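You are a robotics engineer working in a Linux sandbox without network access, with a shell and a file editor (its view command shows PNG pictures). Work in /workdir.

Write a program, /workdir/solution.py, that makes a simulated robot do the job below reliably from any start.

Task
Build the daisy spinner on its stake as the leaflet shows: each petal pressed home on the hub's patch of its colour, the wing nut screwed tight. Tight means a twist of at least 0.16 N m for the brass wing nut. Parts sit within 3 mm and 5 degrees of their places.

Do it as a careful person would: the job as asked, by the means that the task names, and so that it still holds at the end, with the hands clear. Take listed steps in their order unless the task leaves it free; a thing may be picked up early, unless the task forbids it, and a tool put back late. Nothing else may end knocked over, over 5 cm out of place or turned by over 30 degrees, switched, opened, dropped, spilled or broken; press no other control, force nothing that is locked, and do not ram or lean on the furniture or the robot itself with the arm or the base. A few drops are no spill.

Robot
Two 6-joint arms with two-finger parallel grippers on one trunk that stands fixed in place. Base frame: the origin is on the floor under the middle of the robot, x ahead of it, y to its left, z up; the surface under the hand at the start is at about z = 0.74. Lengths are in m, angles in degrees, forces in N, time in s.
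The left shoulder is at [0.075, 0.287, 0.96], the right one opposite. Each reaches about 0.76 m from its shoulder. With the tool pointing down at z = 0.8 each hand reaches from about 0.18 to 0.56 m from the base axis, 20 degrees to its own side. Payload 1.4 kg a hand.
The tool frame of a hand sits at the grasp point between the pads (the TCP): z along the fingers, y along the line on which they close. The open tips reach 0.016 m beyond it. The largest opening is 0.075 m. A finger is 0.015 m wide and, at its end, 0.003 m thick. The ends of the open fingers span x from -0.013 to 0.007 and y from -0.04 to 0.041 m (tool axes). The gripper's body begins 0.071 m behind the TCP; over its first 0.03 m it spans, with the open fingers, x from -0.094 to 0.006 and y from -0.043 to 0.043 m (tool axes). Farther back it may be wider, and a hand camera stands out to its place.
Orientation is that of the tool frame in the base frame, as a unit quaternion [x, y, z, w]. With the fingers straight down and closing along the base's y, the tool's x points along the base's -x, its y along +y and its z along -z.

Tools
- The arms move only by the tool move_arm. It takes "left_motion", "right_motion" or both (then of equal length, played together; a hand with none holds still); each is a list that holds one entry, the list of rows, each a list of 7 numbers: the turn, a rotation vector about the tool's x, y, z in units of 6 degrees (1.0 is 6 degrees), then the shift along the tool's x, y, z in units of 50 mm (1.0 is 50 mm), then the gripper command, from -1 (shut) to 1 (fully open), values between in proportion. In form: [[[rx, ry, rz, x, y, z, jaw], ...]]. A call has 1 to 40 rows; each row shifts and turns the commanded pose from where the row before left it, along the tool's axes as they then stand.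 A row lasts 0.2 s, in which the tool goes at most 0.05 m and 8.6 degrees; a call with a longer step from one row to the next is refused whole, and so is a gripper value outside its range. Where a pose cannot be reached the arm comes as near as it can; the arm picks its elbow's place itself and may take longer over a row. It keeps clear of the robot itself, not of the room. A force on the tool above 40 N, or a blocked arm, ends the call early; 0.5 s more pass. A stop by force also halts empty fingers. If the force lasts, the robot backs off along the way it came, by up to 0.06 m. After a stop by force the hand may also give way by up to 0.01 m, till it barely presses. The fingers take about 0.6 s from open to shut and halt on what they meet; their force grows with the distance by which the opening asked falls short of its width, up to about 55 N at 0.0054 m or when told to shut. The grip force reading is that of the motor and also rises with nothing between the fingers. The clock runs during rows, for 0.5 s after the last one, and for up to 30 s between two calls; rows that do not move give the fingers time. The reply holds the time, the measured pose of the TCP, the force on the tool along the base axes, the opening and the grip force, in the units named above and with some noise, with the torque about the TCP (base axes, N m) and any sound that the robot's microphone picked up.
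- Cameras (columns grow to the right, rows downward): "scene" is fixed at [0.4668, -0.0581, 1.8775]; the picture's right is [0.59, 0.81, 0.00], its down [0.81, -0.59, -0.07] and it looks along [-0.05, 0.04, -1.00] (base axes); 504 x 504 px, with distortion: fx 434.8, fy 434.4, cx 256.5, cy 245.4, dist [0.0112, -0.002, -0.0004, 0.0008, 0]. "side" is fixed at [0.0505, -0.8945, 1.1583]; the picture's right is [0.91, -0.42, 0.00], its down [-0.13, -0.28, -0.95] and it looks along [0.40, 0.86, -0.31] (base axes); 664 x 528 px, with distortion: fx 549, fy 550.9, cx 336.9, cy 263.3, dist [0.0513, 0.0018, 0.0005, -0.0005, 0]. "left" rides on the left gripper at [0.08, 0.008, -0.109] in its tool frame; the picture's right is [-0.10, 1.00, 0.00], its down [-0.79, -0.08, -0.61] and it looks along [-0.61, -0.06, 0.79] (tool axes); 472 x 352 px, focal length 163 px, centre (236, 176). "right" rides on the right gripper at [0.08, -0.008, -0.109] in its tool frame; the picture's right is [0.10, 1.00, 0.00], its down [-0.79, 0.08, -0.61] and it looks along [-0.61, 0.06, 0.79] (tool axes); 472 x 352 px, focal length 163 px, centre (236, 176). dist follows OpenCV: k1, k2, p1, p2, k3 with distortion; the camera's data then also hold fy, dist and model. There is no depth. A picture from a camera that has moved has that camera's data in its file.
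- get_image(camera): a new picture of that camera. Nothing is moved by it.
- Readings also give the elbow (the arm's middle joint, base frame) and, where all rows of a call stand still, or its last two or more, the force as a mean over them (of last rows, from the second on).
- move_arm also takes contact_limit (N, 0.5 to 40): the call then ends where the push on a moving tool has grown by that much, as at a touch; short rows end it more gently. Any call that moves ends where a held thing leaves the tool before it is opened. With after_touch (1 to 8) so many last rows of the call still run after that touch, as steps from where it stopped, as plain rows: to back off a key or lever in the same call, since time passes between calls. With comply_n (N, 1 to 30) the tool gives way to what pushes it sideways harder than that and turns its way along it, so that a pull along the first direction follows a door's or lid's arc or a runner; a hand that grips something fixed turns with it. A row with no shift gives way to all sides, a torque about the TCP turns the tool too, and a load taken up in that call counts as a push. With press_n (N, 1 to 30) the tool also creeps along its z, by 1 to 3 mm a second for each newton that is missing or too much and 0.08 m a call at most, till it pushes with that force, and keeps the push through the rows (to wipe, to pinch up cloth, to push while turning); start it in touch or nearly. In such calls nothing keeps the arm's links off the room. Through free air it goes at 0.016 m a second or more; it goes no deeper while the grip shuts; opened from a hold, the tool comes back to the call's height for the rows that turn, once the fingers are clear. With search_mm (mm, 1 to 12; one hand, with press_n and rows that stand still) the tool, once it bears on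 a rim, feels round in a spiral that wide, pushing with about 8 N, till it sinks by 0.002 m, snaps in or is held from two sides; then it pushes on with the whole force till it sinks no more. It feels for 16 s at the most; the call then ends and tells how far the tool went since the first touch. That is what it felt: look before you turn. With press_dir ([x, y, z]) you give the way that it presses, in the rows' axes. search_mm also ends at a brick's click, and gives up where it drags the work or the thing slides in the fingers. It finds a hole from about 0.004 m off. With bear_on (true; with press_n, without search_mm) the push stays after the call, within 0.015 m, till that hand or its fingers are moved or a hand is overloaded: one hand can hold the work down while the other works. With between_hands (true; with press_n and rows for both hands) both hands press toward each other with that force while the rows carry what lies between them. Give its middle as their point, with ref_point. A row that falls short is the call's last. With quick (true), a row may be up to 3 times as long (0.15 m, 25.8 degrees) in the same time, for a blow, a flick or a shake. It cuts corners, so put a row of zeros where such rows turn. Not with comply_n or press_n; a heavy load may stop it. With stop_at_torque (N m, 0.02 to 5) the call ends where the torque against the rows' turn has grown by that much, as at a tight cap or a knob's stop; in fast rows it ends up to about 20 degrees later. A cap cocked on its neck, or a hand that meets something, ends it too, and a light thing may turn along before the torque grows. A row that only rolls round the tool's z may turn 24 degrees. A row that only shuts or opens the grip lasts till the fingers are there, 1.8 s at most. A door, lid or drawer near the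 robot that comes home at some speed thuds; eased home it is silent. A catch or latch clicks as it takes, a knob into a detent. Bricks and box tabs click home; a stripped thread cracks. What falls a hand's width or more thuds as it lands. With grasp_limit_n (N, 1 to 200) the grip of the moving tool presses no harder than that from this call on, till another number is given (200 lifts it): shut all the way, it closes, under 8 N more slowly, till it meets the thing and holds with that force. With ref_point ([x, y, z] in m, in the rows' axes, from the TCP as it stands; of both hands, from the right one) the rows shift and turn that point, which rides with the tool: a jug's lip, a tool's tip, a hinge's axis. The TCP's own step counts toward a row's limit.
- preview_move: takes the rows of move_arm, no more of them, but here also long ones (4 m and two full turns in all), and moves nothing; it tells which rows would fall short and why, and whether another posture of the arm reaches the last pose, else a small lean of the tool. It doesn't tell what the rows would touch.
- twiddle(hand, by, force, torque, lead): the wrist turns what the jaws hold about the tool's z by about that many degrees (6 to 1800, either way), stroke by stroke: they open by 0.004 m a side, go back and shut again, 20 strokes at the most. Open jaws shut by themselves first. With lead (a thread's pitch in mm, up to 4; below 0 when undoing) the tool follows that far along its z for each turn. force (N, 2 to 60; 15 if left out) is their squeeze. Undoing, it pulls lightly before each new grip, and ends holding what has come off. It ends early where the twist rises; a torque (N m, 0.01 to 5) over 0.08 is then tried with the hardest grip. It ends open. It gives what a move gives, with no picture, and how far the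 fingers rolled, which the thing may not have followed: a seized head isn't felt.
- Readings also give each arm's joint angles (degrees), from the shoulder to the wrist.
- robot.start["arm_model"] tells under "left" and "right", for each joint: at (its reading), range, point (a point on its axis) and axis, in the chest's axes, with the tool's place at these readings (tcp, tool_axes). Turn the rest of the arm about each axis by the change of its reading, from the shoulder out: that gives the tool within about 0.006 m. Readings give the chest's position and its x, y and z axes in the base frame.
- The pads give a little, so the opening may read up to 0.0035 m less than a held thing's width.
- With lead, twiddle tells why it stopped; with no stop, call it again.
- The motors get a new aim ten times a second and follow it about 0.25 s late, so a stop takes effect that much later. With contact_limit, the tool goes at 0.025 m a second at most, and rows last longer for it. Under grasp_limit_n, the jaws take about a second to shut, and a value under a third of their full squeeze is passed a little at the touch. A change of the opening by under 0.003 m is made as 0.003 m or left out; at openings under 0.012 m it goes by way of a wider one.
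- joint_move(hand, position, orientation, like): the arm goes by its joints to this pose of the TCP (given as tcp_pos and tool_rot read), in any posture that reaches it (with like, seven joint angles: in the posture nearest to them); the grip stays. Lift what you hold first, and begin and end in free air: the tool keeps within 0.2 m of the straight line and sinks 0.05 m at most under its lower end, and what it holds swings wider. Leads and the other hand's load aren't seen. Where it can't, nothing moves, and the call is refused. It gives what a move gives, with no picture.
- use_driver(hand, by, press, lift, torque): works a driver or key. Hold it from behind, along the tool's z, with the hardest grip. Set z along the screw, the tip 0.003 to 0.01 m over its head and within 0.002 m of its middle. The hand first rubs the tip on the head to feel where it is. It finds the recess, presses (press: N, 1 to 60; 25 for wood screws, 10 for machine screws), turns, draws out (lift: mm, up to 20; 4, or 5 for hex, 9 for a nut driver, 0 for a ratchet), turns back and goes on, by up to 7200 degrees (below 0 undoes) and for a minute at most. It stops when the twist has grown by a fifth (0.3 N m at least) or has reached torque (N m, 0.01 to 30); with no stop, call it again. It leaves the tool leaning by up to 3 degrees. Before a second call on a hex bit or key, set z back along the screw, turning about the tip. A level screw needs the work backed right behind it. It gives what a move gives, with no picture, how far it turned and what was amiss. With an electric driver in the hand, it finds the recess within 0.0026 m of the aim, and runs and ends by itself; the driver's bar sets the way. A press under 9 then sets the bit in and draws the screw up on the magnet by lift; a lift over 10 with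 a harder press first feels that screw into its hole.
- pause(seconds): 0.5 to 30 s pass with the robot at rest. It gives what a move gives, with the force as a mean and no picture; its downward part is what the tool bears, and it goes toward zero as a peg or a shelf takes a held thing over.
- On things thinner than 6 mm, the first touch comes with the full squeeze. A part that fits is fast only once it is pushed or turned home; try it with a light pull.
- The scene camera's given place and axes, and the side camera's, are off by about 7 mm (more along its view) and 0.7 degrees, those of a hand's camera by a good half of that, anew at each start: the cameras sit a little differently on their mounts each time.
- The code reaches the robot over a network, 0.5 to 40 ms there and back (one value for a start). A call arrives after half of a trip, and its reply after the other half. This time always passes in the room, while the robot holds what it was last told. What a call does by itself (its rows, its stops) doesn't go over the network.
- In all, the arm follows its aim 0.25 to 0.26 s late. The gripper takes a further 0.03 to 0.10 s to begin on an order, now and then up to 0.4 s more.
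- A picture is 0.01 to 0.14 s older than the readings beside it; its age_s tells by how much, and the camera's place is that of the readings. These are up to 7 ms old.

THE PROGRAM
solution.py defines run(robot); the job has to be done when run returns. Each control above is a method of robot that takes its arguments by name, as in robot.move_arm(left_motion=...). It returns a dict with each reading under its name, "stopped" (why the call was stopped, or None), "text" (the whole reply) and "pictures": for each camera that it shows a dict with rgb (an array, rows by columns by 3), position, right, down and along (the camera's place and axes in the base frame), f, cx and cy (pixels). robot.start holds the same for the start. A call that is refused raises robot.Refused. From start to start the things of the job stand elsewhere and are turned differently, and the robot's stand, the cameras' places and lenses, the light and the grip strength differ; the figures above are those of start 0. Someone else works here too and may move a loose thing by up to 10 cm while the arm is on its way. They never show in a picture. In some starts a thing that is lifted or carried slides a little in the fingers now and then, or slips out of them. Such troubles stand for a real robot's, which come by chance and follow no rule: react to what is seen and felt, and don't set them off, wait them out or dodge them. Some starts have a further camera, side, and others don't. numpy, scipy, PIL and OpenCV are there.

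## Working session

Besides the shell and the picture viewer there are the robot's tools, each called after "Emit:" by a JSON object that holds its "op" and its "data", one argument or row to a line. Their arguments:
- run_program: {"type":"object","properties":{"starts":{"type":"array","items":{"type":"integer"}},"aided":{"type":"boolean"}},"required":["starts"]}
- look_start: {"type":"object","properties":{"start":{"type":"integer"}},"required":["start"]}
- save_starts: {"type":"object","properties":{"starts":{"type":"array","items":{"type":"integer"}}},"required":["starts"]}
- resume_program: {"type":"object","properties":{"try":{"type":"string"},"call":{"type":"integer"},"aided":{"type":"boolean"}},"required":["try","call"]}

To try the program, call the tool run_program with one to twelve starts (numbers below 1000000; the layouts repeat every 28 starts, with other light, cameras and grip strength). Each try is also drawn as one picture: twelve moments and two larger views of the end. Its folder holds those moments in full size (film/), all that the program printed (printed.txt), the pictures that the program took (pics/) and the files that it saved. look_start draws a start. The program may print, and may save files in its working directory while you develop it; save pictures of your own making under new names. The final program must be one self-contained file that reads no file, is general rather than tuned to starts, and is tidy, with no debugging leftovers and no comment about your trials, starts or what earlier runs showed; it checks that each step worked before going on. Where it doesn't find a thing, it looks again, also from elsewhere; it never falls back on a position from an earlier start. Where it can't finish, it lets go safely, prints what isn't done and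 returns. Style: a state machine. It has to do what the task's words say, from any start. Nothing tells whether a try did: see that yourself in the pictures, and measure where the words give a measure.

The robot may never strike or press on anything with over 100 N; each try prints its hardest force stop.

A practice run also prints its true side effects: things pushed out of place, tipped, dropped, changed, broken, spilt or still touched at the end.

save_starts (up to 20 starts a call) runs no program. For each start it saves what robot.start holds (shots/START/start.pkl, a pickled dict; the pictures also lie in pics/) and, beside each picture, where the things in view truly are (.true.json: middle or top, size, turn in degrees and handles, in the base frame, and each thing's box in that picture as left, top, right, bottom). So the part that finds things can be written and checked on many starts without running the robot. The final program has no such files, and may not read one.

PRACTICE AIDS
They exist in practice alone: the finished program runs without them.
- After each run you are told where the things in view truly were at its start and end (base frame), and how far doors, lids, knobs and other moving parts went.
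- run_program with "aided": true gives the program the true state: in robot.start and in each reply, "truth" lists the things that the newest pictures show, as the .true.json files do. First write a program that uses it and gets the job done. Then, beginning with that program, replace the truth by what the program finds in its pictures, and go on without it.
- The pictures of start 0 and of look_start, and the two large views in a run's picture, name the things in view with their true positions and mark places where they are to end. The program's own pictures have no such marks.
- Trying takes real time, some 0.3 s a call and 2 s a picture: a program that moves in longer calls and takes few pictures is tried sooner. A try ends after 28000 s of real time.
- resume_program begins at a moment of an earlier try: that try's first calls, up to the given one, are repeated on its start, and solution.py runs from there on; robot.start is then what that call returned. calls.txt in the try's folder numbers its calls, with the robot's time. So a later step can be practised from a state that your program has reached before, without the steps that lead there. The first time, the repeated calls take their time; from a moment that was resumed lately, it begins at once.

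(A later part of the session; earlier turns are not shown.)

Emit:
{"op": "run_program", "data": {
  "starts": [16,17,19,21,22,23,25,26,27,24],
  "aided": true
}}

```text
start 16: the program ran to its end; ended at 1107 s after 766 calls; force stops 0; side effects: none; picture: runs/050_start16/film.png
truly, at the start (base frame, m): spinner hub middle [0.268, 0.07, 0.752], turned 3.0 degrees; daisy centre middle [0.293, -0.262, 0.748], turned 170.0 degrees; red petal middle [0.513, -0.166, 0.748], turned 17.0 degrees; orange petal middle [0.568, 0.012, 0.748], turned -159.0 degrees; yellow petal middle [0.395, -0.322, 0.771], turned 141.0 degrees; green petal middle [0.437, 0.182, 0.771], turned -86.0 degrees; blue petal middle [0.569, -0.36, 0.753], turned 150.0 degrees; purple petal middle [0.498, 0.185, 0.771], turned 154.0 degrees; brass wing nut middle [0.31, -0.16, 0.748], turned 89.0 degrees; right petal rack middle [0.456, -0.324, 0.754], turned -99.0 degrees; left petal rack middle [0.499, 0.177, 0.754], turned 94.0 degrees; spinner stake middle [0.358, -0.05, 0.787], turned -90.0 degrees
truly, at the end (base frame, m): spinner hub middle [0.455, -0.05, 0.788], turned -3.0 degrees; daisy centre middle [0.454, -0.05, 0.808], turned 106.0 degrees; red petal middle [0.533, -0.053, 0.795], turned -1.0 degrees; orange petal middle [0.498, 0.014, 0.795], turned -3.0 degrees; yellow petal middle [0.419, 0.018, 0.795], turned -4.0 degrees; green petal middle [0.377, -0.046, 0.795], turned -3.0 degrees; blue petal middle [0.411, -0.114, 0.795], turned -3.0 degrees; purple petal middle [0.489, -0.119, 0.795], turned -5.0 degrees; brass wing nut middle [0.454, -0.05, 0.83], turned 0.0 degrees; right petal rack middle [0.455, -0.324, 0.754], turned -99.0 degrees
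[765] the daisy spinner is built
y -1/1/0/-1 o -1/-1/0/0 r 0/1/0/2 p -1/-1/0/-2 b -0/-2/0/0 g 0/0/0/0 nutz 0
cpu 79 mem 351

start 17: the program ran to its end; ended at 1290 s after 974 calls; force stops 0; side effects: none; picture: runs/050_start17/film.png
truly, at the start (base frame, m): spinner hub middle [0.466, 0.239, 0.752], turned 34.0 degrees; daisy centre middle [0.516, -0.009, 0.748], turned -142.0 degrees; red petal middle [0.427, 0.009, 0.748], turned -54.0 degrees; orange petal middle [0.603, 0.188, 0.748], turned -83.0 degrees; yellow petal middle [0.357, -0.16, 0.748], turned 96.0 degrees; green petal middle [0.419, 0.402, 0.771], turned -93.0 degrees; blue petal middle [0.617, -0.182, 0.757], turned 150.0 degrees; purple petal middle [0.578, 0.417, 0.755], turned 36.0 degrees; brass wing nut middle [0.323, 0.012, 0.748], turned -97.0 degrees; right petal rack middle [0.539, -0.14, 0.754], turned -92.0 degrees; left petal rack middle [0.481, 0.39, 0.754], turned 87.0 degrees; spinner stake middle [0.457, 0.1, 0.787], turned -90.0 degrees
truly, at the end (base frame, m): spinner hub middle [0.556, 0.1, 0.788], turned -11.0 degrees; daisy centre middle [0.555, 0.1, 0.808], turned 165.0 degrees; red petal middle [0.632, 0.085, 0.795], turned -11.0 degrees; orange petal middle [0.607, 0.158, 0.795], turned -11.0 degrees; yellow petal middle [0.529, 0.173, 0.794], turned -11.0 degrees; green petal middle [0.479, 0.116, 0.795], turned -12.0 degrees; blue petal middle [0.503, 0.043, 0.796], turned -12.0 degrees; purple petal middle [0.582, 0.028, 0.796], turned -11.0 degrees; brass wing nut middle [0.556, 0.1, 0.83], turned -16.0 degrees; left petal rack middle [0.48, 0.39, 0.754], turned 87.0 degrees
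[697] take: the nut is not where it was
[973] the daisy spinner is built
y -0/2/-1/0 o -1/-0/0/0 r -1/-0/0/0 p -1/1/1/0 b -0/-3/1/-1 g 1/-1/0/-1 nutz 0
cpu 91 mem 351

start 19: the program ran to its end; ended at 1396 s after 1078 calls; force stops 0; side effects: none; picture: runs/050_start19/film.png
truly, at the start (base frame, m): spinner hub middle [0.404, 0.159, 0.752], turned 152.0 degrees; daisy centre middle [0.437, -0.062, 0.748], turned 155.0 degrees; red petal middle [0.429, -0.209, 0.771], turned -80.0 degrees; orange petal middle [0.395, 0.397, 0.748], turned -174.0 degrees; yellow petal middle [0.441, -0.032, 0.758], turned 70.0 degrees; green petal middle [0.591, 0.17, 0.748], turned 15.0 degrees; blue petal middle [0.548, -0.278, 0.748], turned -29.0 degrees; purple petal middle [0.506, 0.319, 0.771], turned 143.0 degrees; brass wing nut middle [0.592, -0.053, 0.748], turned 161.0 degrees; right petal rack middle [0.428, -0.2, 0.754], turned -80.0 degrees; left petal rack middle [0.506, 0.311, 0.754], turned 83.0 degrees; spinner stake middle [0.458, 0.05, 0.787], turned -90.0 degrees
truly, at the end (base frame, m): spinner hub middle [0.575, 0.049, 0.788], turned 1.0 degrees; daisy centre middle [0.575, 0.05, 0.808], turned 139.0 degrees; red petal middle [0.653, 0.051, 0.795], turned 1.0 degrees; orange petal middle [0.612, 0.117, 0.795], turned 2.0 degrees; yellow petal middle [0.533, 0.115, 0.795], turned 1.0 degrees; green petal middle [0.497, 0.048, 0.795], turned 1.0 degrees; blue petal middle [0.538, -0.019, 0.795], turned 3.0 degrees; purple petal middle [0.615, -0.016, 0.795], turned 0.0 degrees; brass wing nut middle [0.575, 0.05, 0.83], turned 178.0 degrees; left petal rack middle [0.505, 0.311, 0.754], turned 83.0 degrees
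[733] carry: the left arm was stopped in row 7 (left hand): the held thing left the tool; the commanded pose is now the measured one
[736] carry: the centre has slipped out of the fingers
[759] build_on_axle: the left arm was stopped in row 3 (left hand): the held thing left the tool; the commanded pose is now the measured one
[762] carry: the centre has slipped out of the fingers
[774] take: the centre is not where it was
[797] take: the centre is not where it was
[1077] the daisy spinner is built
y 0/2/0/0 o -1/1/0/1 r 0/1/0/0 p -2/1/0/-1 b -1/1/0/2 g 0/-0/0/0 nutz 0
cpu 74 mem 345

start 21: the program ran to its end; ended at 1107 s after 796 calls; force stops 0; side effects: none; picture: runs/050_start21/film.png
truly, at the start (base frame, m): spinner hub middle [0.49, 0.22, 0.752], turned -2.0 degrees; daisy centre middle [0.291, 0.001, 0.748], turned 122.0 degrees; red petal middle [0.264, -0.028, 0.749], turned -58.0 degrees; orange petal middle [0.429, 0.017, 0.748], turned -101.0 degrees; yellow petal middle [0.605, -0.003, 0.748], turned -75.0 degrees; green petal middle [0.283, 0.415, 0.752], turned -14.0 degrees; blue petal middle [0.649, -0.159, 0.748], turned -4.0 degrees; purple petal middle [0.446, 0.474, 0.749], turned 25.0 degrees; brass wing nut middle [0.316, -0.134, 0.748], turned 66.0 degrees; left petal rack middle [0.418, 0.375, 0.754], turned 109.0 degrees; right petal rack middle [0.5, -0.13, 0.754], turned -90.0 degrees; spinner stake middle [0.407, 0.1, 0.787], turned -90.0 degrees
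truly, at the end (base frame, m): spinner hub middle [0.524, 0.1, 0.788], turned -140.0 degrees; daisy centre middle [0.524, 0.1, 0.808], turned 37.0 degrees; red petal middle [0.464, 0.05, 0.795], turned -140.0 degrees; orange petal middle [0.537, 0.024, 0.795], turned -139.0 degrees; yellow petal middle [0.597, 0.075, 0.796], turned -140.0 degrees; green petal middle [0.584, 0.149, 0.795], turned -141.0 degrees; blue petal middle [0.511, 0.176, 0.795], turned -139.0 degrees; purple petal middle [0.451, 0.125, 0.795], turned -140.0 degrees; brass wing nut middle [0.524, 0.1, 0.83], turned 44.0 degrees; left petal rack middle [0.418, 0.375, 0.754], turned 109.0 degrees
[795] the daisy spinner is built
y -1/1/1/0 o -1/-0/0/1 r 0/-0/0/0 p -1/1/0/0 b -1/-0/0/1 g -1/-1/0/-1 nutz 0
cpu 63 mem 343

start 22: the program ran to its end; ended at 1033 s after 746 calls; force stops 0; side effects: none; picture: runs/050_start22/film.png
truly, at the start (base frame, m): spinner hub middle [0.338, 0.306, 0.752], turned 76.0 degrees; daisy centre middle [0.288, 0.176, 0.748], turned -59.0 degrees; red petal middle [0.295, -0.105, 0.748], turned 0.0 degrees; orange petal middle [0.606, 0.359, 0.771], turned 18.0 degrees; yellow petal middle [0.557, 0.186, 0.748], turned 70.0 degrees; green petal middle [0.483, 0.386, 0.771], turned -102.0 degrees; blue petal middle [0.579, -0.194, 0.75], turned 14.0 degrees; purple petal middle [0.6, 0.033, 0.748], turned -4.0 degrees; brass wing nut middle [0.356, 0.185, 0.748], turned -89.0 degrees; spinner stake middle [0.407, 0.1, 0.787], turned -90.0 degrees; left petal rack middle [0.542, 0.364, 0.754], turned 78.0 degrees; right petal rack middle [0.471, -0.144, 0.754], turned -83.0 degrees
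truly, at the end (base frame, m): spinner hub middle [0.521, 0.1, 0.788], turned 8.0 degrees; daisy centre middle [0.521, 0.1, 0.808], turned -65.0 degrees; red petal middle [0.598, 0.109, 0.795], turned 7.0 degrees; orange petal middle [0.552, 0.17, 0.795], turned 7.0 degrees; yellow petal middle [0.472, 0.16, 0.795], turned 9.0 degrees; green petal middle [0.443, 0.091, 0.795], turned 6.0 degrees; blue petal middle [0.49, 0.029, 0.795], turned 7.0 degrees; purple petal middle [0.569, 0.039, 0.795], turned 7.0 degrees; brass wing nut middle [0.521, 0.1, 0.83], turned -136.0 degrees
[272] take: the left arm was stopped in row 6 (left hand): the held thing left the tool; the commanded pose is now the measured one
[542] build_on_axle: the left arm was stopped in row 4 (left hand): the held thing left the tool; the commanded pose is now the measured one
[545] carry: the centre has slipped out of the fingers
[745] the daisy spinner is built
y -1/2/0/1 o -1/-3/0/-1 r -0/-2/0/-1 p -0/0/0/-1 b -1/-2/0/-1 g 0/-2/0/-2 nutz 0
cpu 59 mem 343

start 23: the program ran to its end; ended at 1319 s after 941 calls; force stops 0; side effects: none; picture: runs/050_start23/film.png
truly, at the start (base frame, m): spinner hub middle [0.325, 0.209, 0.752], turned -96.0 degrees; daisy centre middle [0.24, -0.143, 0.748], turned -134.0 degrees; red petal middle [0.549, -0.188, 0.756], turned -79.0 degrees; orange petal middle [0.464, 0.365, 0.771], turned 29.0 degrees; yellow petal middle [0.228, -0.059, 0.748], turned 57.0 degrees; green petal middle [0.271, 0.414, 0.748], turned -107.0 degrees; blue petal middle [0.542, -0.039, 0.748], turned -80.0 degrees; purple petal middle [0.501, 0.186, 0.748], turned 73.0 degrees; brass wing nut middle [0.356, -0.019, 0.748], turned -11.0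 degrees; spinner stake middle [0.357, 0.1, 0.787], turned -90.0 degrees; right petal rack middle [0.455, -0.136, 0.754], turned -83.0 degrees; left petal rack middle [0.4, 0.358, 0.754], turned 89.0 degrees; daisy spinner leaflet middle [0.733, 0.106, 0.873], turned -87.0 degrees
truly, at the end (base frame, m): spinner hub middle [0.472, 0.1, 0.788], turned 5.0 degrees; daisy centre middle [0.472, 0.1, 0.808], turned -90.0 degrees; red petal middle [0.55, 0.106, 0.795], turned 4.0 degrees; orange petal middle [0.507, 0.169, 0.795], turned 4.0 degrees; yellow petal middle [0.427, 0.163, 0.795], turned 5.0 degrees; green petal middle [0.395, 0.093, 0.795], turned 5.0 degrees; blue petal middle [0.439, 0.031, 0.795], turned 6.0 degrees; purple petal middle [0.518, 0.038, 0.795], turned 5.0 degrees; brass wing nut middle [0.472, 0.1, 0.83], turned 180.0 degrees; left petal rack middle [0.398, 0.358, 0.754], turned 88.0 degrees
[418] build_petal: the purple petal did not go over its pegs
[727] carry: the right arm was stopped in row 12 (right hand): the held thing left the tool; the commanded pose is now the measured one
[730] carry: the nut has slipped out of the fingers
[750] take: the left arm was stopped in row 4 (left hand): the held thing left the tool; the commanded pose is now the measured one
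[753] carry: the nut has slipped out of the fingers
[940] the daisy spinner is built
y -1/1/0/0 o -1/-3/0/-1 r 0/-1/0/-1 p -1/2/0/0 b -2/-1/0/1 g -1/0/0/0 nutz 0
cpu 127 mem 350

start 25: the program ran to its end; ended at 1039 s after 763 calls; force stops 0; side effects: none; picture: runs/050_start25/film.png
truly, at the start (base frame, m): spinner hub middle [0.585, 0.184, 0.752], turned 132.0 degrees; daisy centre middle [0.243, 0.173, 0.748], turned -29.0 degrees; red petal middle [0.46, 0.004, 0.748], turned -34.0 degrees; orange petal middle [0.588, 0.37, 0.748], turned 0.0 degrees; yellow petal middle [0.354, -0.154, 0.749], turned -167.0 degrees; green petal middle [0.267, 0.325, 0.748], turned -5.0 degrees; blue petal middle [0.603, -0.164, 0.752], turned 177.0 degrees; purple petal middle [0.314, 0.226, 0.748], turned -12.0 degrees; brass wing nut middle [0.24, -0.073, 0.748], turned -82.0 degrees; right petal rack middle [0.481, -0.17, 0.754], turned -82.0 degrees; spinner stake middle [0.357, 0.1, 0.787], turned -90.0 degrees; left petal rack middle [0.45, 0.33, 0.754], turned 90.0 degrees
truly, at the end (base frame, m): spinner hub middle [0.474, 0.1, 0.788], turned 8.0 degrees; daisy centre middle [0.475, 0.1, 0.808], turned -55.0 degrees; red petal middle [0.552, 0.111, 0.795], turned 8.0 degrees; orange petal middle [0.505, 0.171, 0.795], turned 7.0 degrees; yellow petal middle [0.425, 0.159, 0.795], turned 10.0 degrees; green petal middle [0.397, 0.09, 0.795], turned 7.0 degrees; blue petal middle [0.445, 0.028, 0.795], turned 9.0 degrees; purple petal middle [0.523, 0.04, 0.795], turned 8.0 degrees; brass wing nut middle [0.475, 0.1, 0.83], turned 150.0 degrees; left petal rack middle [0.45, 0.33, 0.754], turned 90.0 degrees
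[762] the daisy spinner is built
y -1/2/0/2 o -1/-2/0/-1 r 1/0/0/0 p -1/2/0/0 b -0/0/0/1 g -0/-1/0/-1 nutz 0
cpu 72 mem 349

start 26: the program ran to its end; ended at 933 s after 781 calls; force stops 0; side effects: none; picture: runs/050_start26/film.png
truly, at the start (base frame, m): spinner hub middle [0.334, 0.346, 0.752], turned -122.0 degrees; daisy centre middle [0.637, -0.005, 0.748], turned -140.0 degrees; red petal middle [0.443, -0.117, 0.751], turned 131.0 degrees; orange petal middle [0.608, -0.076, 0.748], turned -100.0 degrees; yellow petal middle [0.309, -0.053, 0.748], turned -38.0 degrees; green petal middle [0.461, 0.271, 0.756], turned -80.0 degrees; blue petal middle [0.612, -0.252, 0.752], turned 153.0 degrees; purple petal middle [0.62, 0.347, 0.748], turned 74.0 degrees; brass wing nut middle [0.352, -0.204, 0.748], turned 52.0 degrees; right petal rack middle [0.487, -0.216, 0.754], turned -92.0 degrees; spinner stake middle [0.408, 0.05, 0.787], turned -90.0 degrees; left petal rack middle [0.546, 0.235, 0.754], turned 109.0 degrees
truly, at the end (base frame, m): spinner hub middle [0.515, 0.05, 0.788], turned -3.0 degrees; daisy centre middle [0.666, 0.077, 0.748], turned -140.0 degrees; red petal middle [0.592, 0.045, 0.795], turned -4.0 degrees; orange petal middle [0.558, 0.114, 0.795], turned -3.0 degrees; yellow petal middle [0.478, 0.118, 0.795], turned -3.0 degrees; green petal middle [0.437, 0.056, 0.795], turned -5.0 degrees; blue petal middle [0.471, -0.014, 0.795], turned -4.0 degrees; purple petal middle [0.55, -0.019, 0.795], turned -4.0 degrees; brass wing nut middle [0.352, -0.204, 0.748], turned 52.0 degrees
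[97] take: the left arm cannot reach along that line
[348] build_petal: the hub was not seen where it should be
[688] decide: there is no way to get hold of the centre
[694] decide: there is no way to get hold of the centre
[700] decide: there is no way to get hold of the centre
[706] decide: there is no way to get hold of the centre
[712] decide: there is no way to get hold of the centre
[780] not done: not built in are centre, nut
y -1/2/0/0 o -1/-1/0/0 r -1/-1/0/-1 p -1/-0/0/-1 b -0/-2/0/-1 g 0/-2/0/-2 nutz -82
cpu 61 mem 190

start 27: the program ran to its end; ended at 1310 s after 964 calls; force stops 0; side effects: none; picture: runs/050_start27/film.png
truly, at the start (base frame, m): spinner hub middle [0.334, 0.145, 0.752], turned -159.0 degrees; daisy centre middle [0.629, -0.021, 0.748], turned -15.0 degrees; red petal middle [0.53, -0.303, 0.756], turned 81.0 degrees; orange petal middle [0.617, 0.267, 0.748], turned 36.0 degrees; yellow petal middle [0.395, -0.126, 0.748], turned -32.0 degrees; green petal middle [0.341, 0.257, 0.751], turned 19.0 degrees; blue petal middle [0.651, -0.107, 0.748], turned -1.0 degrees; purple petal middle [0.456, 0.151, 0.748], turned 3.0 degrees; brass wing nut middle [0.313, -0.246, 0.748], turned -106.0 degrees; left petal rack middle [0.461, 0.319, 0.754], turned 110.0 degrees; right petal rack middle [0.528, -0.222, 0.754], turned -83.0 degrees; spinner stake middle [0.408, 0.05, 0.787], turned -90.0 degrees
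truly, at the end (base frame, m): spinner hub middle [0.51, 0.049, 0.788], turned 7.0 degrees; daisy centre middle [0.51, 0.049, 0.808], turned 62.0 degrees; red petal middle [0.587, 0.059, 0.795], turned 7.0 degrees; orange petal middle [0.542, 0.12, 0.796], turned 7.0 degrees; yellow petal middle [0.463, 0.11, 0.795], turned 7.0 degrees; green petal middle [0.433, 0.039, 0.795], turned 7.0 degrees; blue petal middle [0.479, -0.022, 0.794], turned 8.0 degrees; purple petal middle [0.557, -0.012, 0.795], turned 6.0 degrees; brass wing nut middle [0.51, 0.05, 0.83], turned 149.0 degrees; left petal rack middle [0.461, 0.319, 0.754], turned 110.0 degrees
[222] build_petal: the yellow petal did not go over its pegs
[963] the daisy spinner is built
y -1/1/0/0 o -0/-2/1/0 r -0/1/0/0 p -1/1/0/-1 b -1/-1/-1/1 g -0/1/0/0 nutz 0
cpu 77 mem 344

start 24: the program ran to its end; ended at 1128 s after 827 calls; force stops 0; side effects: none; picture: runs/050_start24/film.png
truly, at the start (base frame, m): spinner hub middle [0.208, 0.193, 0.752], turned 86.0 degrees; daisy centre middle [0.238, 0.327, 0.748], turned 61.0 degrees; red petal middle [0.353, -0.002, 0.748], turned 134.0 degrees; orange petal middle [0.53, 0.205, 0.748], turned 174.0 degrees; yellow petal middle [0.543, -0.107, 0.748], turned 0.0 degrees; green petal middle [0.36, 0.376, 0.771], turned -96.0 degrees; blue petal middle [0.206, -0.079, 0.748], turned -2.0 degrees; purple petal middle [0.471, 0.451, 0.751], turned 120.0 degrees; brass wing nut middle [0.364, 0.151, 0.748], turned 166.0 degrees; spinner stake middle [0.307, 0.1, 0.787], turned -90.0 degrees; right petal rack middle [0.4, -0.13, 0.754], turned -90.0 degrees; left petal rack middle [0.421, 0.361, 0.754], turned 84.0 degrees;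 daisy spinner leaflet middle [0.704, 0.234, 0.873], turned -92.0 degrees
truly, at the end (base frame, m): spinner hub middle [0.423, 0.1, 0.788], turned -2.0 degrees; daisy centre middle [0.423, 0.1, 0.808], turned -96.0 degrees; red petal middle [0.501, 0.099, 0.795], turned 0.0 degrees; orange petal middle [0.465, 0.165, 0.795], turned -2.0 degrees; yellow petal middle [0.385, 0.168, 0.795], turned -1.0 degrees; green petal middle [0.345, 0.103, 0.795], turned -2.0 degrees; blue petal middle [0.381, 0.036, 0.795], turned -3.0 degrees; purple petal middle [0.461, 0.033, 0.795], turned -2.0 degrees; brass wing nut middle [0.423, 0.1, 0.83], turned 29.0 degrees; left petal rack middle [0.422, 0.362, 0.754], turned 85.0 degrees
[95] carry: the right arm was stopped in row 6 (right hand): the held thing left the tool; the commanded pose is now the measured one
[117] take: the fingers did not get down beside the red
[177] take: the hub is not where it was
[545] carry: the right arm was stopped in row 19 (right hand): the held thing left the tool; the commanded pose is now the measured one
[826] the daisy spinner is built
y -0/2/0/1 o -1/-1/0/0 r -0/2/0/2 p -1/2/0/0 b -1/-2/0/-1 g 0/-0/0/0 nutz 0
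cpu 73 mem 340
```

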